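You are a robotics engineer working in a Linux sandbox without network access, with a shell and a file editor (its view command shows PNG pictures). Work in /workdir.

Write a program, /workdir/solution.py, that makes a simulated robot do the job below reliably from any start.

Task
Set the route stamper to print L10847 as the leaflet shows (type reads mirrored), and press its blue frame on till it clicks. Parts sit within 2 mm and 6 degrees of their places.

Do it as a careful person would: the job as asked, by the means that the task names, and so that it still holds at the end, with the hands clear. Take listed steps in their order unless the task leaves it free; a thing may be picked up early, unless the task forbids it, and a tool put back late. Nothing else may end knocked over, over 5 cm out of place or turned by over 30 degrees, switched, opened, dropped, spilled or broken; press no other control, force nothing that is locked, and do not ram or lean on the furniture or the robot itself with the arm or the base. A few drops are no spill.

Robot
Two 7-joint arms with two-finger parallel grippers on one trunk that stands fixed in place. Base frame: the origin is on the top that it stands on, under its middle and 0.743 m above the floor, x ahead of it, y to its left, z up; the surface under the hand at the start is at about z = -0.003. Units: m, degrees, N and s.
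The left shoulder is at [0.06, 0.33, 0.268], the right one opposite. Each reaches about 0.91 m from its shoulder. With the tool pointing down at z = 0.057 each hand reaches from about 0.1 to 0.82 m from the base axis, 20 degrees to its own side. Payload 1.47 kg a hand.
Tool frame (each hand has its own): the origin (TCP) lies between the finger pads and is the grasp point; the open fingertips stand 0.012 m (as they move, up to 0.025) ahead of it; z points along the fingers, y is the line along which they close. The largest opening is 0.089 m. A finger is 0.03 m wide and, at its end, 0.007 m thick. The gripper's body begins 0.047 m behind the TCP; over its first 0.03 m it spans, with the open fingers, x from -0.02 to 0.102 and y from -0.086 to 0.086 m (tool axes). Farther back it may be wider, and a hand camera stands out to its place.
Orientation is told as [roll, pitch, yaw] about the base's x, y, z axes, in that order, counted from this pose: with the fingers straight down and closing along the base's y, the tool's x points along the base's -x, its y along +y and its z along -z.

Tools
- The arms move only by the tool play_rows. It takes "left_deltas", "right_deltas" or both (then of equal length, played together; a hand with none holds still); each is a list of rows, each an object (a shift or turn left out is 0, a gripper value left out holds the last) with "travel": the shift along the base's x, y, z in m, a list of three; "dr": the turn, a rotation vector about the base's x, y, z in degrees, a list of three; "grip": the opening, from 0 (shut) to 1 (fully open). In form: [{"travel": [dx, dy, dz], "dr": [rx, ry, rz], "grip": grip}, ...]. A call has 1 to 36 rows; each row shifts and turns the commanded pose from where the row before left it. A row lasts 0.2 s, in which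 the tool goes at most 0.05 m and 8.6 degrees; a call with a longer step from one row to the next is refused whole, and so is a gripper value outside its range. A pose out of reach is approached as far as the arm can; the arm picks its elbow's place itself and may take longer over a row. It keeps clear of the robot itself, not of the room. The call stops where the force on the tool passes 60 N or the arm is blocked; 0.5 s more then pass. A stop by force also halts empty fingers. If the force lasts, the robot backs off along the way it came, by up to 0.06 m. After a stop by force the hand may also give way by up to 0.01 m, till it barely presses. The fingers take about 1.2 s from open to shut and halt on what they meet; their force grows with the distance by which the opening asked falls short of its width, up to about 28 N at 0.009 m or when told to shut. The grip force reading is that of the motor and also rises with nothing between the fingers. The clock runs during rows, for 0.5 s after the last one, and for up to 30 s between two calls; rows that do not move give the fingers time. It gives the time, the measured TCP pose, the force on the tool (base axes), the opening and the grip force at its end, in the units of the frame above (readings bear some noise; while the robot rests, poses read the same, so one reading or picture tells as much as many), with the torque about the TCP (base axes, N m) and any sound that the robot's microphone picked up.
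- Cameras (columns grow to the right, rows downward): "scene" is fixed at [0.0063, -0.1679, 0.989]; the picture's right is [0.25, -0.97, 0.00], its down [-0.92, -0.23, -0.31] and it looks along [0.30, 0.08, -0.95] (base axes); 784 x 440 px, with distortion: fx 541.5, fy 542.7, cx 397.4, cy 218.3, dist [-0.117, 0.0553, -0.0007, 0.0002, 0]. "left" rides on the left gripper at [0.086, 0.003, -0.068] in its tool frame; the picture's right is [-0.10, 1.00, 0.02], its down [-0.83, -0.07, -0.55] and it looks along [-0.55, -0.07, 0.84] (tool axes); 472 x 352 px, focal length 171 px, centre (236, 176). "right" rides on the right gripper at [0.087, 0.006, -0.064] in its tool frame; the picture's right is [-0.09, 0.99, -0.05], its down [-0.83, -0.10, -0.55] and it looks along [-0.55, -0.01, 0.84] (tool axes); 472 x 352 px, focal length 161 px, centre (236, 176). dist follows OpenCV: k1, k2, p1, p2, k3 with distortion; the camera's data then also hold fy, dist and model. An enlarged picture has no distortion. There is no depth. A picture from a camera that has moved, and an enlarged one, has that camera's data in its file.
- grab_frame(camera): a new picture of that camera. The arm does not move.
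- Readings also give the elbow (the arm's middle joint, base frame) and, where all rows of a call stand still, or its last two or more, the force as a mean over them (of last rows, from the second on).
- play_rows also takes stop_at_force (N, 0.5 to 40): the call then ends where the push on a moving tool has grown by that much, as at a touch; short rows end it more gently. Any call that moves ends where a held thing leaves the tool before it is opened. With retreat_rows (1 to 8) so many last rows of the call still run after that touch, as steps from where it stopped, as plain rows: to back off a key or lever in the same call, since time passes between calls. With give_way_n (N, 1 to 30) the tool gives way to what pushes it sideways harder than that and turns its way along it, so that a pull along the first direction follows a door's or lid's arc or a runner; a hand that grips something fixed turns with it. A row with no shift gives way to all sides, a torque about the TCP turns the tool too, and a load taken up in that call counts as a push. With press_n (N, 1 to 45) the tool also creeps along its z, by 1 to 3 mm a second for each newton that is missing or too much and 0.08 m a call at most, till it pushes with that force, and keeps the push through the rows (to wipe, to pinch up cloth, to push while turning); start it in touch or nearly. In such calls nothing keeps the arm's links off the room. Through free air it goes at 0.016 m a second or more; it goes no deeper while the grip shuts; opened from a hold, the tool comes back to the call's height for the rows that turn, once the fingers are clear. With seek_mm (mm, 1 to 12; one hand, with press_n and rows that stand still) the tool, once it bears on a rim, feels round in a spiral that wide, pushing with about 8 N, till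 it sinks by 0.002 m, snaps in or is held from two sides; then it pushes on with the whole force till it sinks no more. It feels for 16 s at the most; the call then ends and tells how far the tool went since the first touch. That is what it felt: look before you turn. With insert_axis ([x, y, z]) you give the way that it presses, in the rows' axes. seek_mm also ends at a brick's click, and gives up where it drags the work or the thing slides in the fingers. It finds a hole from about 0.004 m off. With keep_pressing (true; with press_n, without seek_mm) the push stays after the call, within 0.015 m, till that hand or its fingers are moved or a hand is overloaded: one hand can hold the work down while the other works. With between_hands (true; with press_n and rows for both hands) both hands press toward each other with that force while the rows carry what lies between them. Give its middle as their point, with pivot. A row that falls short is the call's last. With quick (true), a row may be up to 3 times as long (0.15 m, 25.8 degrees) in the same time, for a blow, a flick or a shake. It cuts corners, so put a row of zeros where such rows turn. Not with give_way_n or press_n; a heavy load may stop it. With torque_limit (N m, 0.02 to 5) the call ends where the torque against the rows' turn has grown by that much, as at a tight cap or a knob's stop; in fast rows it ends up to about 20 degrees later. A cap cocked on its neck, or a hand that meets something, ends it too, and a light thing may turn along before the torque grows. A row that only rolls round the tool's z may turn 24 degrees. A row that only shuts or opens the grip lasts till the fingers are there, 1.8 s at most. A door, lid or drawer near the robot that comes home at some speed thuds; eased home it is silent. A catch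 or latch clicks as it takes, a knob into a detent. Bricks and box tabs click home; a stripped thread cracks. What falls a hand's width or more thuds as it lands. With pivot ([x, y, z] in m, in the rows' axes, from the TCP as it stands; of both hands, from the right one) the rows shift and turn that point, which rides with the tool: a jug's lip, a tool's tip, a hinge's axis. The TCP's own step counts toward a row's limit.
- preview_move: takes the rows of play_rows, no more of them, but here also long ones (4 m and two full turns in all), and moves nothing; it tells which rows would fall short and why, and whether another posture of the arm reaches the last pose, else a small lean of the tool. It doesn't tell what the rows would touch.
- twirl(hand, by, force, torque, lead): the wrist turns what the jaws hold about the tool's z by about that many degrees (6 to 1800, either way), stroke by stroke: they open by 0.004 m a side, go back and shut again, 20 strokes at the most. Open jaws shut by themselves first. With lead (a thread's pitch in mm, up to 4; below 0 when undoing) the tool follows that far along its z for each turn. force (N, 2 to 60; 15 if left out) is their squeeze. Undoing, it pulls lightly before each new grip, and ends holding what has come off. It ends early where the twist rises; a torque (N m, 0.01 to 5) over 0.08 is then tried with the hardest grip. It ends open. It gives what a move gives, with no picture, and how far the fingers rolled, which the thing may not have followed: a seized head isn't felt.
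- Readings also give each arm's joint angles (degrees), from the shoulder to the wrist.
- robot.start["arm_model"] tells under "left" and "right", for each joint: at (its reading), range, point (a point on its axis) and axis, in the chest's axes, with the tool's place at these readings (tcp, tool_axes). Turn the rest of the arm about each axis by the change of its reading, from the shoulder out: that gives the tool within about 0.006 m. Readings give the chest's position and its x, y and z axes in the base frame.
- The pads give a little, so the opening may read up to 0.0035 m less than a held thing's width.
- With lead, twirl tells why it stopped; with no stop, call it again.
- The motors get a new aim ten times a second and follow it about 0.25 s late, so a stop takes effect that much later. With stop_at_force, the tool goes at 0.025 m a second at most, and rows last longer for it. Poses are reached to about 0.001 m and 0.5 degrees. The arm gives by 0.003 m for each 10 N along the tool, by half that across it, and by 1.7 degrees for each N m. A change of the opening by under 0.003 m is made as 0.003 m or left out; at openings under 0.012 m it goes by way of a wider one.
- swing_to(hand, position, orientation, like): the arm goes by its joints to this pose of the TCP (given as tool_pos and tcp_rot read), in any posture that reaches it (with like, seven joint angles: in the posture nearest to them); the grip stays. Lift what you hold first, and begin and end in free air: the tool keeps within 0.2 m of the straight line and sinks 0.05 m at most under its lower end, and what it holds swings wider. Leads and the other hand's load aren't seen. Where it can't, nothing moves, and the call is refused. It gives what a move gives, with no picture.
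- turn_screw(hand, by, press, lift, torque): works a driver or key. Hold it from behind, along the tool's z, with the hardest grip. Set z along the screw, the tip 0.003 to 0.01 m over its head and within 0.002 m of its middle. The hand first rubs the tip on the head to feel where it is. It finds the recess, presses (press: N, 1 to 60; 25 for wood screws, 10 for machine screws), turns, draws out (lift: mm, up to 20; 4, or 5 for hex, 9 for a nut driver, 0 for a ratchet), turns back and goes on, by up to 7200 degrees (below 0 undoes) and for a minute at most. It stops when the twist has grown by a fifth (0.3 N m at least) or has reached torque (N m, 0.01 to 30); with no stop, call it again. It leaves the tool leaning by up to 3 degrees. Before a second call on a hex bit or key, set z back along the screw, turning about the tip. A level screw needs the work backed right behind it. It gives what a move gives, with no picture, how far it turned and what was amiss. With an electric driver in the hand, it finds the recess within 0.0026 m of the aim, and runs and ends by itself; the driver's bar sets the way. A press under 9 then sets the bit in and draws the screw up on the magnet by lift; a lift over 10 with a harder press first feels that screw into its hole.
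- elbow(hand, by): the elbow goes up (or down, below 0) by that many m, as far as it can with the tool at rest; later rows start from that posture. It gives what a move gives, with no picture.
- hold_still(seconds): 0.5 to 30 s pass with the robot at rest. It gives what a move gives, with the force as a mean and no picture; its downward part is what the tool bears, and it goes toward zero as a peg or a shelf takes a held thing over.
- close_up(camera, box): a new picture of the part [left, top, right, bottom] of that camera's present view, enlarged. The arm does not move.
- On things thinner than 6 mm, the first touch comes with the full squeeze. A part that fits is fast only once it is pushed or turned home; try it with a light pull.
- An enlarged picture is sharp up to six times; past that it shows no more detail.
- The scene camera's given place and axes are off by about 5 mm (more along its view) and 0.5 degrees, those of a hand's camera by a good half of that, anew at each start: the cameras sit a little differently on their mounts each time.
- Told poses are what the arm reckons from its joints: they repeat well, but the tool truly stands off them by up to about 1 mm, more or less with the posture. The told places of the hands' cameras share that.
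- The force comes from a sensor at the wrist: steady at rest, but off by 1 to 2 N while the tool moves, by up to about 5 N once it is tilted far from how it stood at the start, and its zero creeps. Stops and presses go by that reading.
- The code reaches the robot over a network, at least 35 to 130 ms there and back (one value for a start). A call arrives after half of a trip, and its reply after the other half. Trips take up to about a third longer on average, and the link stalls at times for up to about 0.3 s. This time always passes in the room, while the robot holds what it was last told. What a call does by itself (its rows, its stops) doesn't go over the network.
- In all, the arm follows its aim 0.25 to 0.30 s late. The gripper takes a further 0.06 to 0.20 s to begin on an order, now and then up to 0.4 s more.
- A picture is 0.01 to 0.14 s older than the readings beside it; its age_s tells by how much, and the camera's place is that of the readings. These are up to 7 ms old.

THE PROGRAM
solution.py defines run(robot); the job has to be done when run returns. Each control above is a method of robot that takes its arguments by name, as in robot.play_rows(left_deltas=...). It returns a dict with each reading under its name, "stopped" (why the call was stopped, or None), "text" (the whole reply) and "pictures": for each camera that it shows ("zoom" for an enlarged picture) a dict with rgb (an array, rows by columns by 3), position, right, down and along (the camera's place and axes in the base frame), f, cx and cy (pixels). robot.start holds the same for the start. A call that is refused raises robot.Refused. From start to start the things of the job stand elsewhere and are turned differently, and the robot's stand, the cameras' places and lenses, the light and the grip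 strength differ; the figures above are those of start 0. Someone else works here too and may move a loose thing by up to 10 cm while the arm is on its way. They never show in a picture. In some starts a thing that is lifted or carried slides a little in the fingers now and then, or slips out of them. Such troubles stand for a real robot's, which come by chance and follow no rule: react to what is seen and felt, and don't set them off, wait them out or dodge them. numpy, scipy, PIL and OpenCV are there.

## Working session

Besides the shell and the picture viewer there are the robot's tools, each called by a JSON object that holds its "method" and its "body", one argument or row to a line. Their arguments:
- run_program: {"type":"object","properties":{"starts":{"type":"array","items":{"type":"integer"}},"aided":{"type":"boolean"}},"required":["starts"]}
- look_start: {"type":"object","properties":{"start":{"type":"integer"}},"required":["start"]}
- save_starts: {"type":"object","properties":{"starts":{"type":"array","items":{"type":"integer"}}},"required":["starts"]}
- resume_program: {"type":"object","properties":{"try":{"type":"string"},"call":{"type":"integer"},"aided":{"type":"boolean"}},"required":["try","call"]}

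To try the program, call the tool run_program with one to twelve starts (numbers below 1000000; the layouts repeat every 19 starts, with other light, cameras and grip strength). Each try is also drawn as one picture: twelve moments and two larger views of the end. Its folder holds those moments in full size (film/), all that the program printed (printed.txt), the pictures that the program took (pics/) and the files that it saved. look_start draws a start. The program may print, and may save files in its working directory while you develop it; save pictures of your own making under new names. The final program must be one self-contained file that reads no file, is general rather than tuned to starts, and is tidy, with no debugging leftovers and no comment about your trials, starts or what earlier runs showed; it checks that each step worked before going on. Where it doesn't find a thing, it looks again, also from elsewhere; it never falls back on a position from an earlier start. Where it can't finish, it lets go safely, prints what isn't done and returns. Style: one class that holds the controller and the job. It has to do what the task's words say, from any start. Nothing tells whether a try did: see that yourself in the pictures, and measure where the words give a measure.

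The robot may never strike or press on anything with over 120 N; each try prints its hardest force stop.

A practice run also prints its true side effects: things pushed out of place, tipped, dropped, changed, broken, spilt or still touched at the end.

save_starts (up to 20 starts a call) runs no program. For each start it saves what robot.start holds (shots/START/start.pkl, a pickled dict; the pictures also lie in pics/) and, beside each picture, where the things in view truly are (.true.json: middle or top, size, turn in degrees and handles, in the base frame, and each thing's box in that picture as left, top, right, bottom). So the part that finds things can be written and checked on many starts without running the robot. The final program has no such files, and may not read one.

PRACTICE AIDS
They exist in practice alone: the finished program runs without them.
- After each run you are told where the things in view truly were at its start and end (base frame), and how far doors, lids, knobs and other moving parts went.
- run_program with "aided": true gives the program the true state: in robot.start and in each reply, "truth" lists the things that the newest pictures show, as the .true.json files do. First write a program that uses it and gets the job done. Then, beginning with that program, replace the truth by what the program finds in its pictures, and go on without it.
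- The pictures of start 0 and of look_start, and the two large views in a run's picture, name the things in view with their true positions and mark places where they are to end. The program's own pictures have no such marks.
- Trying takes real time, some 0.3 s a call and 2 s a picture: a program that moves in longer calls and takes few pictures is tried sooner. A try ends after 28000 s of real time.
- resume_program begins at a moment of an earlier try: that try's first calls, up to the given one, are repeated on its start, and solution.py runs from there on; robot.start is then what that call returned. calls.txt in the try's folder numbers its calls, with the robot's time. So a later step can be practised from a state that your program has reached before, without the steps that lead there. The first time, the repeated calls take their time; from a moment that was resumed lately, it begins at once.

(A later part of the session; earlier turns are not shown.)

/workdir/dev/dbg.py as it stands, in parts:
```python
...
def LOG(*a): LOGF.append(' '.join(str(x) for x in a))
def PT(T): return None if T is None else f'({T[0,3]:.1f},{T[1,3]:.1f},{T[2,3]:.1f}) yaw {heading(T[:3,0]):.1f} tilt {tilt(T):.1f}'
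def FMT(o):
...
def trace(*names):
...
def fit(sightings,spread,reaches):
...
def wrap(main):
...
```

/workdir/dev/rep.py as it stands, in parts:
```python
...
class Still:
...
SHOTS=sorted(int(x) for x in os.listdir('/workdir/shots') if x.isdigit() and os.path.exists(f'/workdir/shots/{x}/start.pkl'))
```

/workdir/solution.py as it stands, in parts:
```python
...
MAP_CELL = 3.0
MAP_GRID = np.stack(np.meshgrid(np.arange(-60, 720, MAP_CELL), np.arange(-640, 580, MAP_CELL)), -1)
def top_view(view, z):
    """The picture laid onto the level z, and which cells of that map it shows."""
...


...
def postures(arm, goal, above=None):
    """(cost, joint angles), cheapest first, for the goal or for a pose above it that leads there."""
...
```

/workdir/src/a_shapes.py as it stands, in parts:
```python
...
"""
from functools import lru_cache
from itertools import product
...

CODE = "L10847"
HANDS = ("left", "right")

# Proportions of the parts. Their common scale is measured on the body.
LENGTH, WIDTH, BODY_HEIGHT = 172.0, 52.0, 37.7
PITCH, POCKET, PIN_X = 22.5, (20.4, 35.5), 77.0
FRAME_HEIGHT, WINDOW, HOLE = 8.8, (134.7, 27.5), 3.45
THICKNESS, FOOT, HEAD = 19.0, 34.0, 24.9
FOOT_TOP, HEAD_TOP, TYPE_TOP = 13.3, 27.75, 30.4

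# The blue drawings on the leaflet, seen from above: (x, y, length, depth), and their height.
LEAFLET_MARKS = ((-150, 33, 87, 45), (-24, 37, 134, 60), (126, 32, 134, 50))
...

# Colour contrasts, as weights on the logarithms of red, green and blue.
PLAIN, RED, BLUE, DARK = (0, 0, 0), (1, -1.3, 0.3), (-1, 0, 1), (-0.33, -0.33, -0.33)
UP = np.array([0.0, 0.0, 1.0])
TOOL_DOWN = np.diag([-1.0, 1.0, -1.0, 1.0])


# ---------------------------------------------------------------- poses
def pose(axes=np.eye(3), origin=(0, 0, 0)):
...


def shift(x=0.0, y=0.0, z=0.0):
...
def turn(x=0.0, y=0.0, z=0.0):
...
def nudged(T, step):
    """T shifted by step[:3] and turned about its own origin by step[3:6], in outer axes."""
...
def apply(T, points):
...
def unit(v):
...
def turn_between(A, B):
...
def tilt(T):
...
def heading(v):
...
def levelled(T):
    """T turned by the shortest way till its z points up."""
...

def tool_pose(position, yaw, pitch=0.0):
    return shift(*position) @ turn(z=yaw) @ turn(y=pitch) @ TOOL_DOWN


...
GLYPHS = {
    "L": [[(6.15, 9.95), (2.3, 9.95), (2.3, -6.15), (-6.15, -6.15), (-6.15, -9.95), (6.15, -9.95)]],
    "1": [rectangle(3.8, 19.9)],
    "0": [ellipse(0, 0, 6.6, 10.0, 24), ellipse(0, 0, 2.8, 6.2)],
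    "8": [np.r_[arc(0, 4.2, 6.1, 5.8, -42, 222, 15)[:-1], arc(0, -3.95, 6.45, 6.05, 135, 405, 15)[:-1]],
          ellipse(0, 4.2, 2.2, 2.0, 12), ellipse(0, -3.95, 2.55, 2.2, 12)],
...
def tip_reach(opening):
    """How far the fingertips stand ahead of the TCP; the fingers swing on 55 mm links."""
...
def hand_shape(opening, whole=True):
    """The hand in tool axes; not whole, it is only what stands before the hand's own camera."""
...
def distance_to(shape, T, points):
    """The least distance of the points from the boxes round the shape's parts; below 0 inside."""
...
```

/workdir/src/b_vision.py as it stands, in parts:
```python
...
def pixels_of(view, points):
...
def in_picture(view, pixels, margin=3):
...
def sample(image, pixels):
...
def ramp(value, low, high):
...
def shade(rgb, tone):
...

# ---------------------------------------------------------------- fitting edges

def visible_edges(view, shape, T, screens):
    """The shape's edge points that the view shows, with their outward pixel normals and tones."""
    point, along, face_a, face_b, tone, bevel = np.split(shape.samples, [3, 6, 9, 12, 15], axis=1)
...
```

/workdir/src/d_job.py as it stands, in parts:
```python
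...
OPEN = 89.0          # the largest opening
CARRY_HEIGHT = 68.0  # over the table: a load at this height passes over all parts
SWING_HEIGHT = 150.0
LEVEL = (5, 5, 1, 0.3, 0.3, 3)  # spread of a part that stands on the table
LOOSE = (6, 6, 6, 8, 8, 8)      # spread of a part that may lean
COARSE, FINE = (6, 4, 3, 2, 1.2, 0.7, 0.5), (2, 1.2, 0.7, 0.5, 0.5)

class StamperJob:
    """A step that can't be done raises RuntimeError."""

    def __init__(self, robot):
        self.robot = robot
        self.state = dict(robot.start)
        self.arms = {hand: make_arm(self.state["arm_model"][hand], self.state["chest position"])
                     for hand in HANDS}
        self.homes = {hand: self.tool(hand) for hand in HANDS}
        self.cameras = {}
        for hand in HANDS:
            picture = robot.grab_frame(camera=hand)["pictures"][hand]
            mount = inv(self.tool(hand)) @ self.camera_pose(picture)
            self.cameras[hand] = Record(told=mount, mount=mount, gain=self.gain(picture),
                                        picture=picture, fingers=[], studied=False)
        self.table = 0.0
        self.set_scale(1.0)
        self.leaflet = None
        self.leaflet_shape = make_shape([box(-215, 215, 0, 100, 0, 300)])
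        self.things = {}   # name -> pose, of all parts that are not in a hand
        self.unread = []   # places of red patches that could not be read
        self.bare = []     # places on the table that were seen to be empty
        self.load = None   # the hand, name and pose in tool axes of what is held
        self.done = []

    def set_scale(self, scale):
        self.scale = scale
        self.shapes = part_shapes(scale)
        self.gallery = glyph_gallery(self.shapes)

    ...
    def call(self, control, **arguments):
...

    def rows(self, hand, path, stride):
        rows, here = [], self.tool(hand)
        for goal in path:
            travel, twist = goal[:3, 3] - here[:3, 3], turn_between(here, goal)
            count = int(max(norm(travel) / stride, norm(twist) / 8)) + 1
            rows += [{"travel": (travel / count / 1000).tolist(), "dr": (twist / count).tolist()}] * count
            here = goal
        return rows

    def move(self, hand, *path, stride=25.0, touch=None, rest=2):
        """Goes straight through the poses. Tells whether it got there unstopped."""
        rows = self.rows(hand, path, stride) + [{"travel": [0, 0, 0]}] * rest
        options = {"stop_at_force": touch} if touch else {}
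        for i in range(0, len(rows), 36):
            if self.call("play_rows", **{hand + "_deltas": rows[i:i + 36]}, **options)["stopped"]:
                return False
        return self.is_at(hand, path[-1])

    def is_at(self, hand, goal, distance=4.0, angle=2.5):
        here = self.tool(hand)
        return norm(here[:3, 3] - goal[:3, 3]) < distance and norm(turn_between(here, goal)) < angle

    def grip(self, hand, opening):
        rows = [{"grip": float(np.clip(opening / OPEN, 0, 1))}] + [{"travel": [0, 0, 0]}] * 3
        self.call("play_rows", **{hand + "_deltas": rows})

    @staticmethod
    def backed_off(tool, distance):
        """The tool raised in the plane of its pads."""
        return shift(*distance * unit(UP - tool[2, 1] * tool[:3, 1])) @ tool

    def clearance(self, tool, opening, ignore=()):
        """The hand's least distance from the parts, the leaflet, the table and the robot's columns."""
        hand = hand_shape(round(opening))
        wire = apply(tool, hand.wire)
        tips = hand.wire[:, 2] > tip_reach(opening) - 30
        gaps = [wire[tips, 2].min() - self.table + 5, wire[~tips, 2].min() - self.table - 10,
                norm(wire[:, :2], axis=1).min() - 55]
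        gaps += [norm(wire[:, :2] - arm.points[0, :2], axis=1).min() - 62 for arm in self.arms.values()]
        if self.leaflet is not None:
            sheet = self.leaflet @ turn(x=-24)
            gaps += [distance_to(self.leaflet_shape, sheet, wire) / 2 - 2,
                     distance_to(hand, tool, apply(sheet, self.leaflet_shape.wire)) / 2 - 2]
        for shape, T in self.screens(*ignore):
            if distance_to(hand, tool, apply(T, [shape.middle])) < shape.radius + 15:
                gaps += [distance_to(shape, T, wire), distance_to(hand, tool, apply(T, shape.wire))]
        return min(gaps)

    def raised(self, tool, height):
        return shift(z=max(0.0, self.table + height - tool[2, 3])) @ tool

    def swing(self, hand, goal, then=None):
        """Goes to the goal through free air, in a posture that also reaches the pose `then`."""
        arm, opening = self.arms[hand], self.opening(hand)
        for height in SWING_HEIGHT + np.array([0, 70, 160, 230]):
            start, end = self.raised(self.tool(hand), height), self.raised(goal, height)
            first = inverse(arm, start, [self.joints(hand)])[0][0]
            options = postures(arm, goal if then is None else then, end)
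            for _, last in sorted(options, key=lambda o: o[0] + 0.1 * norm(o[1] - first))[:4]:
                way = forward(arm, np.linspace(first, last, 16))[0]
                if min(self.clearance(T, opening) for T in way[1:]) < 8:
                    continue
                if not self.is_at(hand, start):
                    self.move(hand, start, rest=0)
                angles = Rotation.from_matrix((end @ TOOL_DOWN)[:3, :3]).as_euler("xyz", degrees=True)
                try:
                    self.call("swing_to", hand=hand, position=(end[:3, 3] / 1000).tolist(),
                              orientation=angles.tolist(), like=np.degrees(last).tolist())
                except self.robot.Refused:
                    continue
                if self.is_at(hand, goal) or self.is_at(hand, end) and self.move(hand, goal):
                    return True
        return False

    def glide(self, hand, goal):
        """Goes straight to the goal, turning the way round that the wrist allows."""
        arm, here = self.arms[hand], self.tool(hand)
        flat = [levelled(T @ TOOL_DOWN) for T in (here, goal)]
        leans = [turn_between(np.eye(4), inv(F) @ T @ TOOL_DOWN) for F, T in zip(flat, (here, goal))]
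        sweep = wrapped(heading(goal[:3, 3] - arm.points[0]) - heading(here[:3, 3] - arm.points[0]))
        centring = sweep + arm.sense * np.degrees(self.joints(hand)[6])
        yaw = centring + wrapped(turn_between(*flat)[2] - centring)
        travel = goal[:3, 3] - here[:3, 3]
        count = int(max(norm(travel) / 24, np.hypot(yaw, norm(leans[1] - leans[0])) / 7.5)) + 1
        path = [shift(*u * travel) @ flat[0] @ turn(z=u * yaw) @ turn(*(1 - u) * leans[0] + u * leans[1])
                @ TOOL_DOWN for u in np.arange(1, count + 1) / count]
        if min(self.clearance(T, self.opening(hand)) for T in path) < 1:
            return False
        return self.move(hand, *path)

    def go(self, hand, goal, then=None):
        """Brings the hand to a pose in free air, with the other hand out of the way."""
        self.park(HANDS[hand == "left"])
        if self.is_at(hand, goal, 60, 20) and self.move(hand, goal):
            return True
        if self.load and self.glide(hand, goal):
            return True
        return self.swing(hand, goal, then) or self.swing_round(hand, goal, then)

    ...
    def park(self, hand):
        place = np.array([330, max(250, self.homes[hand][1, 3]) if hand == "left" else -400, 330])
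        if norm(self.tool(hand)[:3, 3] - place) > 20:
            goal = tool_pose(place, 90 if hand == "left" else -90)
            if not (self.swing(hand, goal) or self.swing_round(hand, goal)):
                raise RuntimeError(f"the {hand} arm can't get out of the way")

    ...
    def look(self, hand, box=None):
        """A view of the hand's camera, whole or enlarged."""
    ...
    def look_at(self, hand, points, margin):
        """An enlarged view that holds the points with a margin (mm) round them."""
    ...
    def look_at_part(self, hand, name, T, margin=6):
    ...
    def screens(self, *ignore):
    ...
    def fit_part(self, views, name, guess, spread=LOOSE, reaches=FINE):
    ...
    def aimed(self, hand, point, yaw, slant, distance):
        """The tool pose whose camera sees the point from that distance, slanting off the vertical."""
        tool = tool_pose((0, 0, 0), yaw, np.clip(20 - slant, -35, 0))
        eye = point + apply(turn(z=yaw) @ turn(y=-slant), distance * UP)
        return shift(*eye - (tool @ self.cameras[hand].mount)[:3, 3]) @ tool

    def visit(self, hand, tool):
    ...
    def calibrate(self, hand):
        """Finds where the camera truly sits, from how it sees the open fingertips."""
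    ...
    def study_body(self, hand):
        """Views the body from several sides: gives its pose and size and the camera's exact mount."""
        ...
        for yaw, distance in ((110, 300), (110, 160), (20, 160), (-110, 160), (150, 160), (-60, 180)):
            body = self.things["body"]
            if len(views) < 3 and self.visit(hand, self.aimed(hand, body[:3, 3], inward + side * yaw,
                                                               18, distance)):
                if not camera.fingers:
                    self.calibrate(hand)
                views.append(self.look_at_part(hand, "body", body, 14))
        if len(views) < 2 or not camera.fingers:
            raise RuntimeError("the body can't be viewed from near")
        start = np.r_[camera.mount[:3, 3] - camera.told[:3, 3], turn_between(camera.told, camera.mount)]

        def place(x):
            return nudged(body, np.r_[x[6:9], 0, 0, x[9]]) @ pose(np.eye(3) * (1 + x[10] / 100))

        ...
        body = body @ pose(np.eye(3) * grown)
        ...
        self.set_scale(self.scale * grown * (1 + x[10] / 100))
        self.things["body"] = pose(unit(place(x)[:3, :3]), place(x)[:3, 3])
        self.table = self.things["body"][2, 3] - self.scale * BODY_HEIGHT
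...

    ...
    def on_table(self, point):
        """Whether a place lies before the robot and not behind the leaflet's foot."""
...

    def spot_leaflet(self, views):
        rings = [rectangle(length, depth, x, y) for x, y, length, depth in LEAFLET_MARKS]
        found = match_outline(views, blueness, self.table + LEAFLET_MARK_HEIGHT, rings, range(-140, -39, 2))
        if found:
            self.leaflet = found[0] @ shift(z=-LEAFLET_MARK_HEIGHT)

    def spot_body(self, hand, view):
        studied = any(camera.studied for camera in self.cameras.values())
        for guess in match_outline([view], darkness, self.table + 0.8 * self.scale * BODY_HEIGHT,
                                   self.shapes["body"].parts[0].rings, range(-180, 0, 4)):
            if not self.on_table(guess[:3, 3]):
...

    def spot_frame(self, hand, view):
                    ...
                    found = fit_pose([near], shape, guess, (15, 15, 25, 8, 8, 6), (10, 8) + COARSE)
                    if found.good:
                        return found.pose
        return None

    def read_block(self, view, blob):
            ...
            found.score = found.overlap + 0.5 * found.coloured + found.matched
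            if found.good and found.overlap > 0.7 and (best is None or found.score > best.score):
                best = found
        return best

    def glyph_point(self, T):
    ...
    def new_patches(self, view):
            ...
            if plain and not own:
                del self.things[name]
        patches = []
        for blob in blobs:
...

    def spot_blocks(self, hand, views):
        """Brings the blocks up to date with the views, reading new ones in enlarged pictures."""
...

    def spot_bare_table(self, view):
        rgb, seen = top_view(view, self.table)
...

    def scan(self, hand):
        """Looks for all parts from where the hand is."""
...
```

View /workdir/v/a.png

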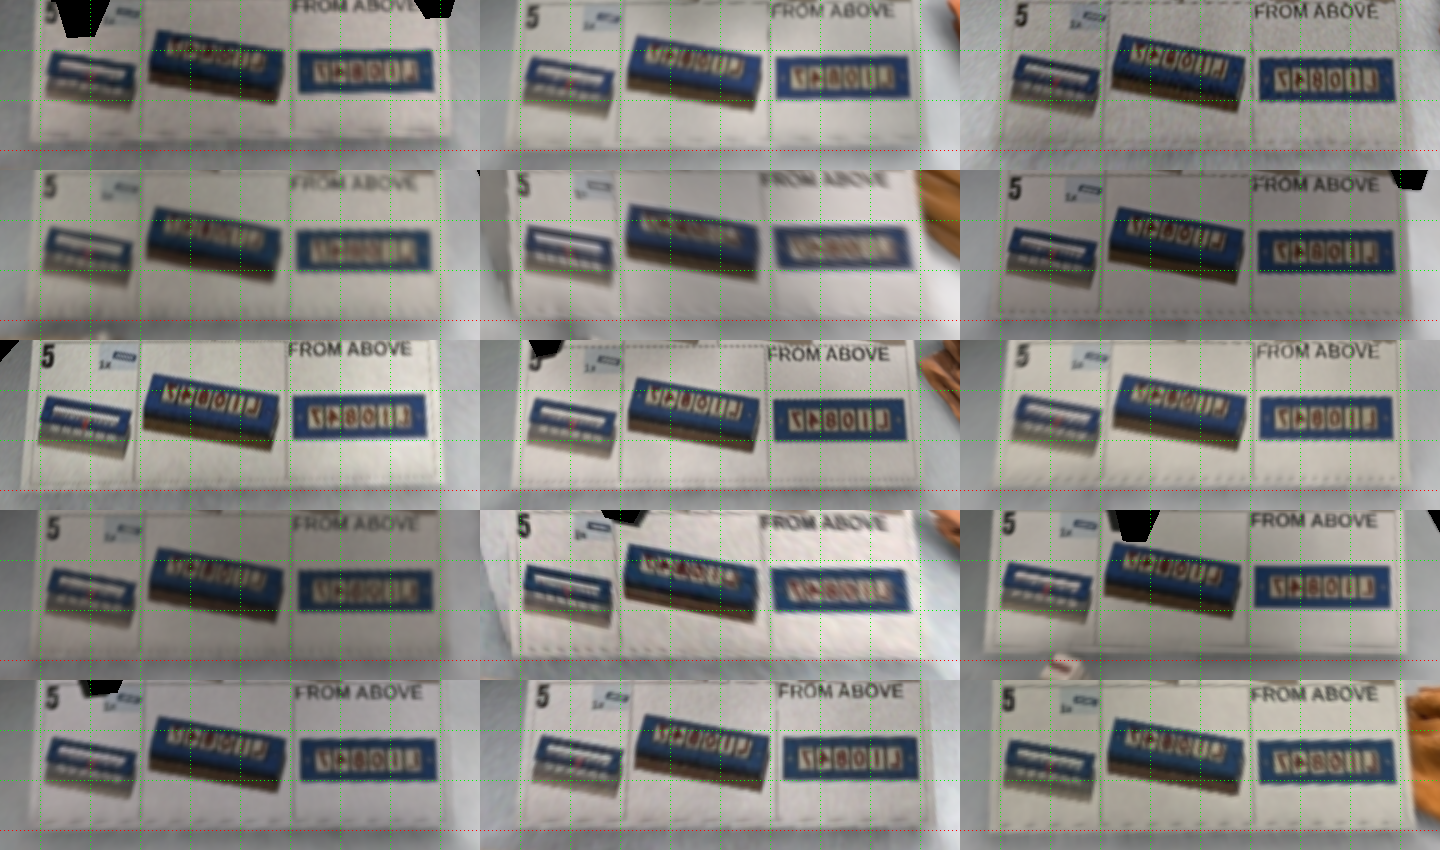

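```bash
cd /workdir && python3 - <<'EOF'
s=open('src/a_shapes.py').read()
old=s[s.index("# The blue drawings on the leaflet"):s.index("# Colour contrasts")]
s=s.replace(old,'''# The lowest drawings on the leaning leaflet: across, up from its foot, length, height and skew.
LEAFLET_DRAWINGS = ((-150, 70, 84, 44, 7), (-25, 80, 132, 58, 8), (126, 72, 134, 42, 0))
LEAFLET_LEAN = 25.0

''')
open('src/a_shapes.py','w').write(s)
s=open('src/b_vision.py').read()
s=s.replace('''

# ---------------------------------------------------------------- fitting edges
''','''

def match_leaflet(views, z, xs, ys, yaws, inset):
    """(score, x, y, yaw) of the leaflet's foot where its drawings stand out best from the paper."""
    border = np.array([(u, 0, w) for u, w in product((-1, -0.4, 0.4, 1), (-1, 1))])
    rings = np.array([np.vstack([
        apply(turn(x=-LEAFLET_LEAN) @ shift(x, 0, up) @ turn(y=skew),
              border * (length / 2 + out, 0, height / 2 + out))
        for x, up, length, height, skew in LEAFLET_DRAWINGS]) for out in (-inset, inset)])
    places, found = np.array(list(product(xs, ys, [z]))), []
    for yaw in yaws:
        score = 0
        for view in views:
            inner, outer = (pixels_of(view, places[:, None] + ring) for ring in apply(turn(z=yaw), rings))
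            ink = shade(view.image, (-1.5, 0, 0.75))
            score += (ramp(sample(ink, inner) - sample(ink, outer), -0.5, 0.5) * 2 - 1) \\
                * in_picture(view, outer)
        score = score.mean(1)
        found.append((score.max(), *places[score.argmax(), :2], yaw))
    return max(found)


# ---------------------------------------------------------------- fitting edges
''')
open('src/b_vision.py','w').write(s)
s=open('src/d_job.py').read()
old=s[s.index("    def spot_leaflet"):s.index("    def spot_body")]
s=s.replace(old,'''    def spot_leaflet(self, views):
        _, x, y, yaw = match_leaflet(views, self.table, range(250, 650, 10), range(-400, 400, 10),
                                     range(-150, -29, 4), 12)
        near = np.arange(-24, 25, 2)
        score, x, y, yaw = match_leaflet(views, self.table, x + near, y + near, yaw + near[::2] / 4, 5)
        if score > 0.5:
            self.leaflet = shift(x, y, self.table) @ turn(z=yaw)
        return score

''')
s=s.replace("self.leaflet @ turn(x=-24)","self.leaflet @ turn(x=-LEAFLET_LEAN)")
open('src/d_job.py','w').write(s)
EOF
cat > /tmp/t3.py <<'EOF'
exec(open('/workdir/dev/rep.py').read())
StamperJob.set_scale=lambda s,x:None
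for n in SHOTS:
    r=Still(n); j=StamperJob(r); l=r.true.get('route stamper leaflet'); j.table=-4
    T=shift(l['centre'][0]*1000,l['centre'][1]*1000,l['foot_top_z'][0]*1000)@turn(z=l['yaw'])@shift(y=-l['size'][1]*500)
    t=time.time(); sc=j.spot_leaflet([j.look(h) for h in HANDS])
    print(n,round(sc,2),PT(inv(T)@j.leaflet) if j.leaflet is not None else None,round(time.time()-t,1))
EOF
python3 /tmp/t3.py
```

```text
0 1.75 (4.6,2.6,-1.0) yaw 1.0 tilt 0.0 0.5
1 1.55 (-0.3,-1.5,-3.0) yaw 1.0 tilt 0.0 0.5
2 1.1 (-3.7,-2.4,4.0) yaw -0.0 tilt 0.0 0.5
3 1.65 (-3.2,-0.2,-1.0) yaw 0.0 tilt 0.0 0.5
4 1.33 (3.5,-4.6,5.0) yaw -0.0 tilt 0.0 0.5
5 1.43 (-0.8,-2.4,4.0) yaw -0.0 tilt 0.0 0.5
6 0.93 (-6.4,1.4,-1.0) yaw 1.0 tilt 0.0 0.5
7 1.44 (-2.2,-3.5,-2.0) yaw -0.0 tilt 0.0 0.5
8 1.09 (-2.3,3.4,5.0) yaw -3.0 tilt 0.0 0.5
9 1.82 (-0.4,-1.6,-3.0) yaw 0.0 tilt 0.0 0.5
10 1.78 (-2.6,-0.8,0.0) yaw -0.0 tilt 0.0 0.5
11 1.72 (-0.7,1.5,-4.0) yaw 0.0 tilt 0.0 0.6
12 1.67 (2.1,-3.0,-2.0) yaw 1.0 tilt 0.0 0.5
13 1.45 (-0.1,-1.2,5.0) yaw -0.0 tilt 0.0 0.6
14 1.39 (-0.8,-6.9,1.0) yaw -0.0 tilt 0.0 0.6
15 1.56 (-3.1,-0.5,3.0) yaw 0.0 tilt 0.0 0.6
16 0.95 (7.6,1.3,0.0) yaw 1.0 tilt 0.0 0.5
17 1.58 (-2.1,-5.1,0.0) yaw -0.0 tilt 0.0 0.6
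18 1.05 (-3.6,6.1,0.0) yaw -0.0 tilt 0.0 0.5
19 1.43 (-1.3,0.2,-1.0) yaw 0.0 tilt 0.0 0.6
24 1.28 (-2.7,-2.1,4.0) yaw -0.0 tilt 0.0 0.5
30 1.64 (2.3,-0.6,-4.0) yaw 1.0 tilt 0.0 0.6
36 1.22 (-1.3,2.1,0.0) yaw -0.0 tilt 0.0 0.5
38 1.57 (-1.3,0.2,-1.0) yaw 1.0 tilt 0.0 0.6
43 1.72 (-1.3,-6.3,4.0) yaw -1.0 tilt 0.0 0.5
49 1.71 (2.3,-2.6,-4.0) yaw 0.0 tilt 0.0 0.6
55 1.56 (1.0,0.5,0.0) yaw -0.0 tilt 0.0 0.5
1005 1.73 (-2.6,-2.1,0.0) yaw 1.0 tilt 0.0 0.6
2006 1.8 (0.3,-0.5,-4.0) yaw 0.0 tilt 0.0 0.5
```

```bash
cd /workdir && python3 - <<'EOF'
s=open('src/d_job.py').read()
def rep(a,b,cnt=1):
    global s
    assert s.count(a)>=1,a
    s=s.replace(a,b)
def cut(a,b,new):
    global s
    i=s.index(a); j=s.index(b,i) if b else len(s)
    s=s[:i]+new+s[j:]
cut('class StamperJob:','    def __init__','''class StamperJob:
    """A step that fails raises RuntimeError and is tried anew; LookupError ends the job."""

''')
rep("        self.homes = {hand: self.tool(hand) for hand in HANDS}\n","        self.aims = {hand: self.tool(hand) for hand in HANDS}  # rows count from the commanded pose\n")
cut("        self.things = {} ","    def set_scale",'''        self.things = {}        # name -> pose, of all known parts that are not in a hand
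        self.last_seen = {}     # name -> place, of parts that went missing
        self.unread = []        # places of red patches that could not be read
        self.bare = np.zeros(MAP_GRID.shape[:2], bool)
        self.load = None        # the plan by which a part is held, with its pose in tool axes
        self.failures = Counter()
        self.done = []

''')
cut("    def rows(self","    def is_at",'''    def play(self, hand, rows, **options):
        """Plays rows on one hand and notices the loss of its load."""
        reply = self.call("play_rows", **{hand + "_deltas": rows}, **options)
        if reply["stopped"]:
            self.check_grip()
        return reply

    def check_grip(self):
        load = self.load
        if load:
            self.call("hold_still", seconds=0.8)
            if self.opening(load.hand) < load.width - 5:
                self.load, self.last_seen[load.name] = None, self.tool(load.hand)[:3, 3]
                raise RuntimeError("it slipped out of the fingers")

    def move(self, hand, *path, stride=25.0, touch=None, rest=2):
        """Goes straight through the poses. Tells whether it got there unstopped."""
        rows, goal = [], path[-1]
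        for here, there in zip((self.aims[hand], *path), path):
            travel, twist = there[:3, 3] - here[:3, 3], turn_between(here, there)
            count = int(max(norm(travel) / stride, norm(twist) / 8)) + 1
            rows += [{"travel": (travel / count / 1000).tolist(), "dr": (twist / count).tolist()}] * count
        rows += [STILL] * rest
        options = {"stop_at_force": touch} if touch else {}
        arrived = False
        try:
            arrived = (not any(self.play(hand, rows[i:i + 36], **options)["stopped"]
                               for i in range(0, len(rows), 36)) and self.is_at(hand, goal))
        finally:
            off = np.r_[self.tool(hand)[:3, 3] - goal[:3, 3], turn_between(goal, self.tool(hand))]
            self.aims[hand] = nudged(goal, off * (0.2 if arrived else 1))
        return arrived

''')
cut("        rows = [{\"grip\"","    @staticmethod\n    def backed_off",'''        self.play(hand, [{"grip": float(np.clip(opening / OPEN, 0, 1))}] + [STILL] * 3)

''')
cut("    def clearance","    def swing(",'''    def clearance(self, tool, opening, ignore=()):
        """The hand's least distance from the parts, the table, the robot, the wall and the leaflet."""
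        hand = hand_shape(round(opening))
        wire = apply(tool, hand.wire)
        tips = hand.wire[:, 2] > tip_reach(opening) - 30
        gaps = [wire[tips, 2].min() - self.table + 5, wire[~tips, 2].min() - self.table - 10]
        for shape, T in self.screens(*ignore):
            if distance_to(hand, tool, apply(T, [shape.middle])) < shape.radius + 15:
                gaps += [distance_to(shape, T, wire), distance_to(hand, tool, apply(T, shape.wire))]
        wire = self.hull(tool, opening)
        gaps += [norm(wire[:, :2], axis=1).min() - 55, max(SIDE_ROOM, tool[1, 3] + 85) - wire[:, 1].max()]
        gaps += [norm(wire[:, :2] - arm.points[0, :2], axis=1).min() - 62 for arm in self.arms.values()]
        if self.leaflet is not None:
            sheet = self.leaflet @ turn(x=-LEAFLET_LEAN)
            gaps += [distance_to(self.leaflet_shape, sheet, wire) / 2 - 2,
                     distance_to(hand, tool, apply(sheet, self.leaflet_shape.wire)) / 2 - 2]
        return min(gaps)

    def hull(self, tool, opening):
        """Points all round the hand and its load."""
        wire = hand_shape(round(opening)).wire
        if self.load:
            wire = np.r_[wire, apply(self.load.pose, self.shapes[self.load.name].wire)]
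        return apply(tool, wire)

    def raised(self, hand, tool, height=CARRY_HEIGHT):
        """The tool backed off till all of the hand and its load is that high over the table."""
        lack = self.table + height - self.hull(tool, self.opening(hand))[:, 2].min()
        return self.backed_off(tool, max(0.0, lack))

    def lift(self, hand):
        goal = self.raised(hand, self.aims[hand])
        if not self.is_at(hand, goal):
            self.move(hand, goal, stride=15, rest=0)

''')
rep("start, end = self.raised(self.tool(hand), height), self.raised(goal, height)","start, end = (self.raised(hand, T, height) for T in (self.aims[hand], goal))")
rep("""                    continue
                if self.is_at(hand, goal) or""","""                    continue
                self.aims[hand] = end if self.is_at(hand, end) else self.tool(hand)
                self.check_grip()
                if self.is_at(hand, goal) or""")
rep("arm, here = self.arms[hand], self.tool(hand)\n        flat","arm, here = self.arms[hand], self.aims[hand]\n        flat")
rep("""        if self.is_at(hand, goal, 60, 20) and self.move(hand, goal):
            return True
""","""        if self.is_at(hand, goal, 25, 12) and self.move(hand, goal):
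            return True
        self.lift(hand)
""")
rep('''np.array([330, max(250, self.homes[hand][1, 3]) if hand == "left" else -400, 330])''','''np.array([330, 270 if hand == "left" else -400, 330])''')
rep("SWING_HEIGHT = 150.0\n","SWING_HEIGHT = 125.0\nSIDE_ROOM = 375.0    # how far to the left the hand may stick out, short of the wall\nSTILL = {\"travel\": [0, 0, 0]}\n")
rep("np.clip(20 - slant, -35, 0)","np.clip(18 - slant, -35, 10)")
rep("""            self.leaflet = shift(x, y, self.table) @ turn(z=yaw)
        return score
""","""            self.leaflet = shift(x, y, self.table) @ turn(z=yaw)
""")
rep("""                    if found.good:
                        return found.pose""","""                    if found.good and self.rests("frame", found.pose):
                        return found.pose""")
rep("""            if found.good and found.overlap > 0.7 and (best is None or found.score > best.score):
""","""            if (found.good and found.overlap > 0.7 and self.rests(name, found.pose)
                    and (best is None or found.score > best.score)):
""")
rep("""    def spot_leaflet(self""",'''    def rests(self, name, T):
        """Whether a part at that pose could lie on the table or on another part."""
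        return -12 < apply(T, self.shapes[name].wire)[:, 2].min() - self.table < 70 and self.on_table(T[:3, 3])

    def forget(self, name):
        self.last_seen[name] = self.things.pop(name)[:3, 3]

    def spot_leaflet(self''')
rep("                del self.things[name]\n","                self.forget(name)\n")
rep("""                if found:
                    self.things[found.name] = found.pose""","""                if found and (found.name not in self.things or found.score > 1.9):
                    self.things[found.name] = found.pose""")
cut("    def spot_bare_table",None,'''    def scan(self, hand, name):
        """Looks for a part from where the hand is, and notes where the table is bare."""
        view = self.look(hand)
        rgb, seen = top_view(view, self.table)
        self.bare[seen] = ((np.abs(shade(rgb, BLUE)) < 0.17) & (rgb.mean(-1) > 45))[seen]
        if self.leaflet is None:
            self.spot_leaflet([view])
        if name in GLYPHS:
            self.spot_blocks(hand, [self.look(hand, np.round(np.r_[corner, np.add(corner, 0.54)] * np.tile(view.size, 2)))
                                    for corner in product((0, 0.46), repeat=2)])
        elif name == "frame" and (T := self.spot_frame(hand, view)) is not None:
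            self.things["frame"] = T
        elif name == "body" and (T := self.spot_body(hand, view)) is not None:
            self.place_body(T)

    def lookouts(self, hand, name):
        """Tool poses to search from: over a part's last place, all over the table, round unread patches."""
        arm, circled = self.arms[hand], []

        def facing_place(place, yaw, slant, distance):
            point = np.r_[place[:2], self.table + 20]
            return self.aimed(hand, point, heading(arm.points[0] - point) + arm.sense * yaw, slant, distance)

        likeliest = {"body": -90, "frame": -300}.get(name, 140)
        areas = sorted([(300, 140), (300, -90), (300, -300), (190, 190)], key=lambda a: abs(a[1] - likeliest))
        if name in self.last_seen:
            areas.insert(0, self.last_seen[name])
        sides = ((110, 10), (-110, 35), (0, 35), (160, 35))
        for (yaw, slant), area in [*product(sides, areas[:1]), *product(sides, areas[1:])]:
            yield facing_place(area, yaw, slant, 330)
            while name in GLYPHS and self.unread:
                patch = self.unread.pop(0)
                for around in (110, -110, 0, 55, -55, 160):
                    known = [self.glyph_point(T) for other, T in self.things.items() if other in GLYPHS]
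                    if all(norm((patch - place)[:2]) > 25 for place in known + circled):
                        yield facing_place(patch, around, 45, 190)
                circled.append(patch)

    def find(self, hand, name):
        """Searches till the part's pose is known."""
        for tool in self.lookouts(hand, name):
            if name in self.things:
                return
            if self.visit(hand, tool):
                self.scan(hand, name)
        if name not in self.things:
            raise LookupError(f"{title(name)} is not to be found")

    def seat(self, name):
        """The pose in which a part is to end. Seen from above, the type reads from right to left."""
        if name == "frame":
            return self.things["body"]
        return self.things["body"] @ shift(*self.scale * np.array([PITCH * (2.5 - CODE.index(name)), 0, -FOOT_TOP]))

    def place_body(self, T):
        """Notes the body's pose, the same way round as before. The parts that are set ride with it."""
        self.things["body"] = T if T[:3, 0] @ self.along >= 0 else T @ HALF_TURN
        self.along = self.things["body"][:3, 0]
        self.things.update({name: self.seat(name) for name in self.done})

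    def track_body(self, views):
        found = self.fit_part(views, "body", self.things["body"], LEVEL, COARSE[1:])
        if found.coloured < 0.55 or found.matched < 0.45:
            self.forget("body")
            return False
        self.place_body(found.pose)
        return True

    def track(self, hand, name, either_way=False):
        """Refines a part's pose in a near picture, or forgets the part if it isn't there."""
        views = [self.look_at_part(hand, name, self.things[name], 9)]
        found = self.fit_part(views, name, self.things[name], LOOSE, COARSE[1:])
        level = tilt(found.pose) < (2 if name == "frame" else 5)
        guess, spread = (levelled(found.pose), LEVEL) if level else (found.pose, LOOSE)
        guesses = [guess, guess @ HALF_TURN] if either_way else [guess]
        found = max((self.fit_part(views, name, T, spread) for T in guesses), key=lambda fit: fit.coloured)
        if not found.good:
            self.forget(name)
            raise RuntimeError("it is not where it was seen")
        self.things[name] = found.pose
''')
rep("LEVEL = (5, 5, 1, 0.3, 0.3, 3)  # spread of a part that stands on the table\nLOOSE = (6, 6, 6, 8, 8, 8)      #","LEVEL = (5, 5, 3, 0.01, 0.01, 3)  # spread of a part that stands level\nLOOSE = (6, 6, 6, 8, 8, 8)        #")
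rep("        self.failures = Counter()\n","        self.along = np.array([0.0, -1.0, 0.0])  # toward the body's end that takes the first block\n        self.failures = Counter()\n")
rep("""            raise RuntimeError("the body can't be viewed from near")""","            return False")
rep('''        self.things["body"] = pose(unit(place(x)[:3, :3]), place(x)[:3, 3])''','''        self.place_body(pose(unit(place(x)[:3, :3]), place(x)[:3, 3]))''')
rep("\n\nclass StamperJob:",'''

def title(name):
    return f"block {name}" if name in GLYPHS else f"the {name}"


class StamperJob:''')
open('src/d_job.py','w').write(s)
s=open('src/a_shapes.py').read()
rep("from functools","from collections import Counter\nfrom functools")
rep("TOOL_DOWN = np.diag([-1.0, 1.0, -1.0, 1.0])\n","TOOL_DOWN = np.diag([-1.0, 1.0, -1.0, 1.0])\nHALF_TURN = np.diag([-1.0, -1.0, 1.0, 1.0])\n")
rep('CODE = "L10847"\n','CODE = "L10847"\nSYMMETRIC = ("1", "0", "frame")\n')
open('src/a_shapes.py','w').write(s)
EOF
cat > src/e_job.py <<'EOF'

    # ------------------------------------------------------------ planning

    @staticmethod
    def grasp(axes, tip, width, cost, seated=None, set_down=None):
        """A way to hold a part, in its axes, and the pose in its seat or on the table that it leads to."""
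        hold = pose(axes[:3, :3], tip) @ shift(z=-tip_reach(width))
        return Record(hold=hold, width=width, cost=cost, seated=seated, set_down=set_down)

    def seating_grasps(self, name):
        """Holds that can take the part into its seat; on a block they stay off its set neighbour."""
        if name == "frame":
            width, height = self.scale * WIDTH, 2.0
            spots = [(x, abs(x) / 25) for x in (0, 22, -22, 45, -45)]
        else:
            width, height = self.scale * HEAD, self.scale * FOOT_TOP + 3
            flush = self.scale * (PITCH - THICKNESS / 2) - 15
            spots = [(flush - gap, abs(gap - 3) / 4) for gap in (3, 2, 5.5, 8)]
            if not self.done:
                spots += [(0, 0), (6, 0.5)]
        ways = [np.eye(4), HALF_TURN] if name in SYMMETRIC else [np.eye(4)]
        for (x, cost), flip, way in product(spots, (0, 1), ways):
            yield self.grasp(way @ turn(z=180 * flip) @ TOOL_DOWN, apply(way, (x, 0, height)), width,
                             cost + 0.5 * flip, seated=way)

    def turning_grasps(self, name):
        """Holds by which a block can be set down on a free place, nearer to upright if it lies."""
        T, wire = self.things[name], self.shapes[name].wire
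        upright = tilt(T) < 35
        for axis, width in ((1, HEAD if upright else FOOT), (0, THICKNESS)):
            closing = T[:3, axis] * np.copysign(1, np.cross(T[:3, 2], UP) @ T[:3, axis])
            if abs(closing[2]) > 0.72:
                continue
            down = unit(closing[2] * closing - UP)
            plumb = pose(T[:3, :3].T @ np.c_[np.cross(closing, down), closing, down])
            lacking = 180 - tilt(plumb)
            leans = [(lacking, 0)] if upright else [(55, 28), (45, 28), (28, 55), (20, 55), (12, 55), (0, 0)]
            for (first, second), flip, aside in product(leans, (0, 180), (0, 9, -9) if upright else (0,)):
                first = min(first, lacking)
                second = min(second, lacking - first)
                if flip and second > 30:
                    continue
                axes = plumb @ turn(y=-first)
                end = TOOL_DOWN @ turn(y=second) @ inv(axes)
                tip = self.scale * FOOT_TOP * UP + aside * axes[:3, 0] + (3 * UP if upright else 9 * axes[:3, 2])
                for stance, lean in ((T, first), (end, second)) * 3:
                    lack = apply(stance, wire)[:, 2].min() + 2 + 15 * np.sin(np.radians(lean)) - apply(stance, tip)[2]
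                    tip = tip + max(0.0, lack) * stance[2, :3]
                cost = 8 + (min(lacking, 90) - first - second) / 12 + abs(aside) / 20 + (axis == 0)
                yield self.grasp(axes @ turn(z=flip), tip, self.scale * width, cost, set_down=end)

    def effort(self, hand, tool, opening, ignore):
        """The cost of a tool pose, from its clearance and the arm's posture; infinite if it can't be."""
        gap = min(self.clearance(self.backed_off(tool, back), opening, ignore) for back in (0, 12))
        options = postures(self.arms[hand], tool, self.backed_off(tool, 70)) if gap > -2 else []
        return options[0][0] + 4 * max(0.0, 2.5 - gap) if options else np.inf

    def plan(self, name):
        """The cheapest way to take the part as it lies."""
        T, best = self.things[name], Record(cost=np.inf)
        grasps = list(self.seating_grasps(name)) if tilt(T) < 35 else []
        grasps += self.turning_grasps(name) if name in GLYPHS else []
        options = [(grasp.cost + 5 * (hand != self.hand_for(name)) + 2 * (play < 10), hand, play, grasp)
                   for grasp, hand, play in product(grasps, HANDS, (11, 6))]
        for cost, hand, play, grasp in sorted(options, key=lambda option: option[0]):
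            key = (name, hand, *np.round(grasp.hold[:3, 0]), *np.round(grasp.hold[:3, 3] / 5))
            cost += 3 * self.failures[key]
            if cost < best.cost:
                cost += self.effort(hand, T @ grasp.hold, grasp.width + play, [name])
            if cost < best.cost and grasp.seated is not None:
                cost += self.effort(hand, self.seat(name) @ grasp.seated @ grasp.hold, grasp.width + 8,
                                    ["body", name, *self.done])
            if cost < best.cost:
                best = Record(**{**vars(grasp), "cost": cost}, hand=hand, name=name, play=play, key=key)
        if best.cost == np.inf:
            self.forget(name)
            raise RuntimeError("there is no way to take it")
        return best

    @staticmethod
    def hand_for(name):
        return "left" if name in GLYPHS else "right"

    def free_place(self, stance):
        """The tool pose that sets the load down in that stance, at any yaw, on bare table."""
        load, shape = self.load, self.shapes[self.load.name]
        arm, here = self.arms[load.hand], self.tool(load.hand)
        room = cv2.distanceTransform(np.uint8(self.bare), cv2.DIST_L2, 5)[::10, ::10].ravel() * MAP_CELL
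        spots = MAP_GRID[::10, ::10].reshape(-1, 2)
        for other, T in self.screens():
            room = np.minimum(room, norm(spots[:, None] - apply(T, other.wire[::5])[:, :2], axis=2).min(1) - 10)
        costs = (norm(spots - here[:2, 3], axis=1) / 200 + norm(spots - (290, 0), axis=1) / 150
                 + (shape.radius + 25 - room).clip(0) / 5)
        stance = pose(stance[:3, :3]) @ shift(*-shape.middle)
        height = self.table + 0.5 - apply(stance, shape.wire)[:, 2].min()
        options = []
        for i in np.argsort(costs)[:60]:
            if room[i] < shape.radius or not self.on_table(np.r_[spots[i], self.table]) or len(options) > 25:
                continue
            for yaw in range(0, 360, 30):
                tool = shift(*spots[i], height) @ turn(z=yaw) @ stance @ inv(load.pose)
                if self.clearance(shift(z=8) @ tool, load.width + 10) > 8:
                    options += [(costs[i] + cost + 0.4 * norm(joints - self.joints(load.hand)), tool)
                                for cost, joints in postures(arm, tool, shift(z=70) @ tool)[:1]]
        if not options:
            raise RuntimeError("there is no free place to set it down")
        return min(options, key=lambda option: option[0])[1]

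    # ------------------------------------------------------------ handling

    def reach(self, hand, goal, then=None):
        if not self.go(hand, goal, then):
            raise RuntimeError("the arm does not get there")

    def approach(self, name):
        """Brings a hand over the part and plans anew from the near view. Gives the plan."""
        for looks in range(4):
            plan = self.plan(name)
            grasp = self.things[name] @ plan.hold
            over = self.raised(plan.hand, self.backed_off(grasp, 35))
            if looks and self.is_at(plan.hand, over, 25, 12):
                break
            self.failures[plan.key] += 1
            self.reach(plan.hand, over, grasp)
            self.failures[plan.key] -= 1
            self.track(plan.hand, name, either_way=name == "8")
            self.spot_blocks(plan.hand, [self.look_at(plan.hand, grasp[:3, 3], 80)])
        return plan

    def pick(self, name):
        plan = self.approach(name)
        hand, grasp = plan.hand, self.things[name] @ plan.hold
        self.failures[plan.key] += 1
        self.grip(hand, plan.width + plan.play)
        self.reach(hand, self.raised(hand, self.backed_off(grasp, 35)), grasp)
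        if not self.move(hand, grasp, stride=4, touch=5):
            self.forget(name)
            raise RuntimeError("the fingers met something")
        self.track(hand, name)
        if not self.is_at(hand, self.things[name] @ plan.hold, 2.0, 6):
            self.move(hand, self.things[name] @ plan.hold, touch=5)
        self.grip(hand, plan.width - SQUEEZE)
        if abs(self.opening(hand) - plan.width + 1) > 3.5:
            self.grip(hand, plan.width + plan.play)
            self.forget(name)
            raise RuntimeError("the fingers did not close on it as they should")
        self.failures[plan.key] -= 1
        held = inv(self.tool(hand)) @ self.things.pop(name)
        plan.pose, plan.bias, self.load = squeezed(held, self.shapes[name].middle), np.eye(4), plan
        if name in GLYPHS and plan.seated is not None and tilt(self.tool(hand) @ held) < 1:
            self.check_load()
            seen = self.load.pose
            self.load.bias = inv(squeezed(seen, self.shapes[name].middle)) @ squeezed(held, self.shapes[name].middle)
            self.load.pose = seen @ self.load.bias
        self.lift(hand)

    def check_load(self):
        """Measures how the load sits in the fingers."""
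        load = self.load
        guess = self.tool(load.hand) @ load.pose @ inv(load.bias)
        view = self.look_at_part(load.hand, load.name, guess, 8)
        found = self.fit_part([view], load.name, guess, (3, 1, 3, 1, 6, 1), COARSE[2:])
        if not found.good:
            self.check_grip()
            raise RuntimeError("it has shifted in the fingers")
        load.pose = inv(view.tool) @ found.pose @ load.bias

    def release(self):
        load, self.load = self.load, None
        self.things[load.name] = self.tool(load.hand) @ load.pose
        self.grip(load.hand, load.width + 8)

    def set_down(self):
        """Sets the load down on a free place."""
        hand, stance = self.load.hand, self.load.set_down
        tool = self.free_place(np.eye(4) if stance is None else stance)
        self.reach(hand, self.raised(hand, tool), tool)
        if self.move(hand, shift(z=10) @ tool, stride=5, touch=6, rest=0):
            self.move(hand, tool, stride=2, touch=4)
        self.release()
        self.lift(hand)

    def over_seat(self, height, x=0.0, y=0.0):
        return self.seat(self.load.name) @ shift(x, y, height) @ self.load.seated @ inv(self.load.pose)

    def view_seat(self, height):
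        """Takes the load to that height over its seat and measures the body and the load from there."""
        hand, name, views = self.load.hand, self.load.name, []
        for aside in (-62, 62) if name == "frame" else (0,):
            goal = self.over_seat(height, y=aside * self.scale)
            if aside and self.clearance(goal, self.load.width) < 5:
                continue
            self.reach(hand, goal, self.over_seat(0))
            views.append(self.look_at_part(hand, "body", self.things["body"]))
        if name in GLYPHS:
            views.append(self.look_at(hand, apply(self.seat(name), FOOT_TOP * UP), 32))
        self.check_load()
        return self.track_body(views)

    def insert(self):
        """Lowers the load into its seat, a little aside each time that it meets the rim."""
        hand, name = self.load.hand, self.load.name
        rim = self.scale * (TYPE_TOP - FOOT_TOP if name == "frame" else FOOT_TOP)
        high = self.table + CARRY_HEIGHT - self.seat(name)[2, 3]
        for _ in range(3):
            if self.view_seat(high) and (name == "frame" or self.view_seat(rim + 10)):
                break
            self.find(hand, "body")
        else:
            raise RuntimeError("the body can't be measured")
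        for x, y in ((0, 0), (0, 0), (0.7, 0), (-0.7, 0), (0, 0.7), (0, -0.7), (1.4, 0), (-1.4, 0)):
            self.move(hand, self.over_seat(rim + 4, x, y), rest=1)
            self.move(hand, self.over_seat(0.5, x, y), stride=2.2, touch=4)
            if (inv(self.seat(name)) @ self.tool(hand) @ self.load.pose)[2, 3] < 0.6 * self.scale * FOOT_TOP:
                self.release()
                return
            self.move(hand, shift(z=10) @ self.aims[hand])
            if not self.view_seat(rim + 10):
                break
        raise RuntimeError("it does not go into its seat")

    def is_seated(self, name):
        off = inv(self.seat(name)) @ self.things[name]
        right_way = off[0, 0] > 0.99 or name in SYMMETRIC and off[0, 0] < -0.99
        return right_way and norm(off[:3, 3]) < 3 and tilt(off) < 5

    def press_frame(self, hand):
        """Presses on both rails of the frame, with the fingers astride the type."""
        opening = 33 * self.scale
        way = np.eye(4) if self.tool(hand)[:3, 1] @ self.seat("frame")[:3, 1] > 0 else HALF_TURN
        top = self.seat("frame") @ way @ shift(z=self.scale * FRAME_HEIGHT + tip_reach(opening)) @ TOOL_DOWN
        self.move(hand, shift(z=24) @ self.aims[hand])
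        self.track(hand, "frame")
        self.grip(hand, opening)
        self.move(hand, shift(z=14) @ top)
        self.move(hand, shift(z=-2) @ top, stride=2, touch=4)
        for force in (15, 30, 45):
            self.play(hand, [STILL] * 10, press_n=force)
        self.aims[hand] = self.tool(hand)
        self.lift(hand)
        self.track(hand, "frame")

    def recover(self):
        """Frees the hands after a setback."""
        for hand in HANDS:
            self.lift(hand)
        if self.load:
            self.set_down()

    # ------------------------------------------------------------ the job

    def survey(self):
        """Finds the leaflet, measures the body with each hand's camera and finds the loose parts."""
        views = [self.look(hand) for hand in HANDS]
        self.spot_leaflet(views)
        for hand, part in (("right", "frame"), ("left", CODE[0])):
            self.calibrate(hand)
            for _ in range(4):
                self.find(hand, "body")
                if self.study_body(hand):
                    break
                self.forget("body")
            else:
                raise LookupError("the body can't be measured")
            self.spot_leaflet(views)
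            self.find(hand, part)

    def try_part(self, name):
        """One go at a part. Tells whether it is set now, and not just made easier to take."""
        self.recover()
        self.find(self.hand_for(name), "body")
        self.find(self.hand_for(name), name)
        if name in GLYPHS and self.is_seated(name):
            return True
        self.pick(name)
        hand = self.load.hand
        if self.load.seated is None:
            self.set_down()
            self.forget(name)
            return False
        self.insert()
        if name == "frame":
            self.press_frame(hand)
            return True
        self.lift(hand)
        self.things[name] = self.seat(name)
        self.track(hand, name)
        return self.is_seated(name)

    def set_part(self, name):
        for _ in range(10):
            try:
                if self.try_part(name):
                    self.done.append(name)
                    return
            except (RuntimeError, self.robot.Refused) as setback:
                print(f"Setback with {title(name)}: {setback}.")
        raise LookupError(f"{title(name)} could not be set")

    def run(self):
        steps = [*CODE, "frame"]
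        try:
            self.survey()
            for name in steps:
                self.set_part(name)
            print(f"The stamper is set to print {CODE} and its frame has clicked on.")
        except (LookupError, RuntimeError, self.robot.Refused) as trouble:
            print(f"Stopped: {trouble}. Not set: {', '.join(title(n) for n in steps if n not in self.done)}.")
        self.recover()
        for hand in HANDS:
            self.move(hand, self.raised(hand, self.aims[hand], 160))


def run(robot):
    StamperJob(robot).run()
EOF
python3 - <<'EOF'
s=open('/workdir/src/a_shapes.py').read()
s=s.replace('''def tool_pose(position''','''def squeezed(T, middle):
    """A part's pose in tool axes once the pads have centred it and turned it square to them."""
    axis = T[:3, np.abs(T[1, :3]).argmax()]
    T = nudged(T @ shift(*middle), np.r_[0, 0, 0, np.degrees(np.cross(axis, (0, np.sign(axis[1]), 0)))])
    return shift(y=-T[1, 3]) @ T @ shift(*-middle)


def tool_pose(position''')
open('/workdir/src/a_shapes.py','w').write(s)
EOF
cat > dev/t_full.py <<'EOF'
trace('spot_body','spot_frame','read_block','study_body','fit_part','plan','free_place','forget','is_seated','view_seat','try_part','glide')
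_cl=StamperJob.check_load
def cl(self):
    _cl(self); l=self.load; LOG('   load',FMT((TOOL_DOWN@l.pose)[:3,3]),FMT(turn_between(TOOL_DOWN@inv(l.hold),TOOL_DOWN@l.pose)),'bias',FMT(l.bias[:3,3]),FMT(turn_between(np.eye(4),l.bias)))
StamperJob.check_load=cl
_is=StamperJob.is_seated
def iss(self,n):
    E=inv(self.seat(n))@self.things[n]
    if norm(E[:3,3])<20: LOG('   SEAT',n,FMT(E[:3,3]),FMT(turn_between(np.eye(4),E)))
    return _is(self,n)
StamperJob.is_seated=iss
import builtins
def print(*a): LOG('PRINT',*a); builtins.print(*a)
def main(robot):
    global J
    J=StamperJob(robot); J.run(); LOG('scale',J.scale*172,'table',J.table)
run=wrap(main)
EOF
cat > build.sh <<'EOF'
#!/bin/sh
# debug build; "./build.sh final" gives the clean one
cd /workdir
if [ "$1" = final ]; then cat src/*.py > solution.py; else cat src/*.py dev/dbg.py dev/t_full.py > solution.py; fi
python3 -c "import solution"
EOF
chmod +x build.sh && ./build.sh; python3 --version
```

```text
Python 3.13.15
```

{"method": "run_program", "body": {
  "starts": [3],
  "aided": true
}}

```text
start 3: the program ran to its end; ended at 5 s after 8 calls; force stops 0; side effects: none; picture: runs/008_start3/film.png
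truly, at the start (base frame, m): route stamper body middle [0.325, -0.055, 0.019], turned -95.0 degrees; figure four type block middle [0.215, 0.224, 0.02], turned 148.0 degrees; figure zero type block middle [0.226, 0.084, 0.02], turned 16.0 degrees; figure seven type block middle [0.299, 0.241, 0.02], turned 83.0 degrees; figure one type block middle [0.317, 0.174, 0.02], turned 90.0 degrees; letter l type block middle [0.4, 0.251, 0.02], turned 52.0 degrees; figure eight type block middle [0.414, 0.117, 0.02], turned -64.0 degrees; blue locking frame middle [0.324, -0.272, 0.018], turned -88.0 degrees; figure three type block middle [0.384, 0.187, 0.02], turned -81.0 degrees; type board middle [0.308, 0.176, 0.001], turned -81.0 degrees; route stamper leaflet middle [0.566, 0.02, 0.129], turned -81.0 degrees; figure six type block middle [0.317, 0.123, 0.02], turned -84.0 degrees; letter h type block middle [0.233, 0.164, 0.02], turned -81.0 degrees; frame rest middle [0.324, -0.272, 0.005], turned -88.0 degrees
truly, at the end (base frame, m): route stamper body middle [0.325, -0.055, 0.019], turned -95.0 degrees; figure four type block middle [0.215, 0.224, 0.02], turned 148.0 degrees; figure zero type block middle [0.226, 0.084, 0.02], turned 16.0 degrees; figure seven type block middle [0.299, 0.241, 0.02], turned 83.0 degrees; figure one type block middle [0.317, 0.174, 0.02], turned 90.0 degrees; letter l type block middle [0.4, 0.251, 0.02], turned 52.0 degrees; figure eight type block middle [0.414, 0.117, 0.02], turned -64.0 degrees; blue locking frame middle [0.324, -0.272, 0.018], turned -88.0 degrees; figure three type block middle [0.384, 0.187, 0.02], turned -81.0 degrees; type board middle [0.308, 0.176, 0.001], turned -81.0 degrees; route stamper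 leaflet middle [0.566, 0.02, 0.129], turned -81.0 degrees; figure six type block middle [0.317, 0.123, 0.02], turned -84.0 degrees; letter h type block middle [0.233, 0.164, 0.02], turned -81.0 degrees; frame rest middle [0.324, -0.272, 0.005], turned -88.0 degrees
Stopped: the left arm can't get out of the way. Not set: block L, block 1, block 0, block 8, block 4, block 7, the frame.
```

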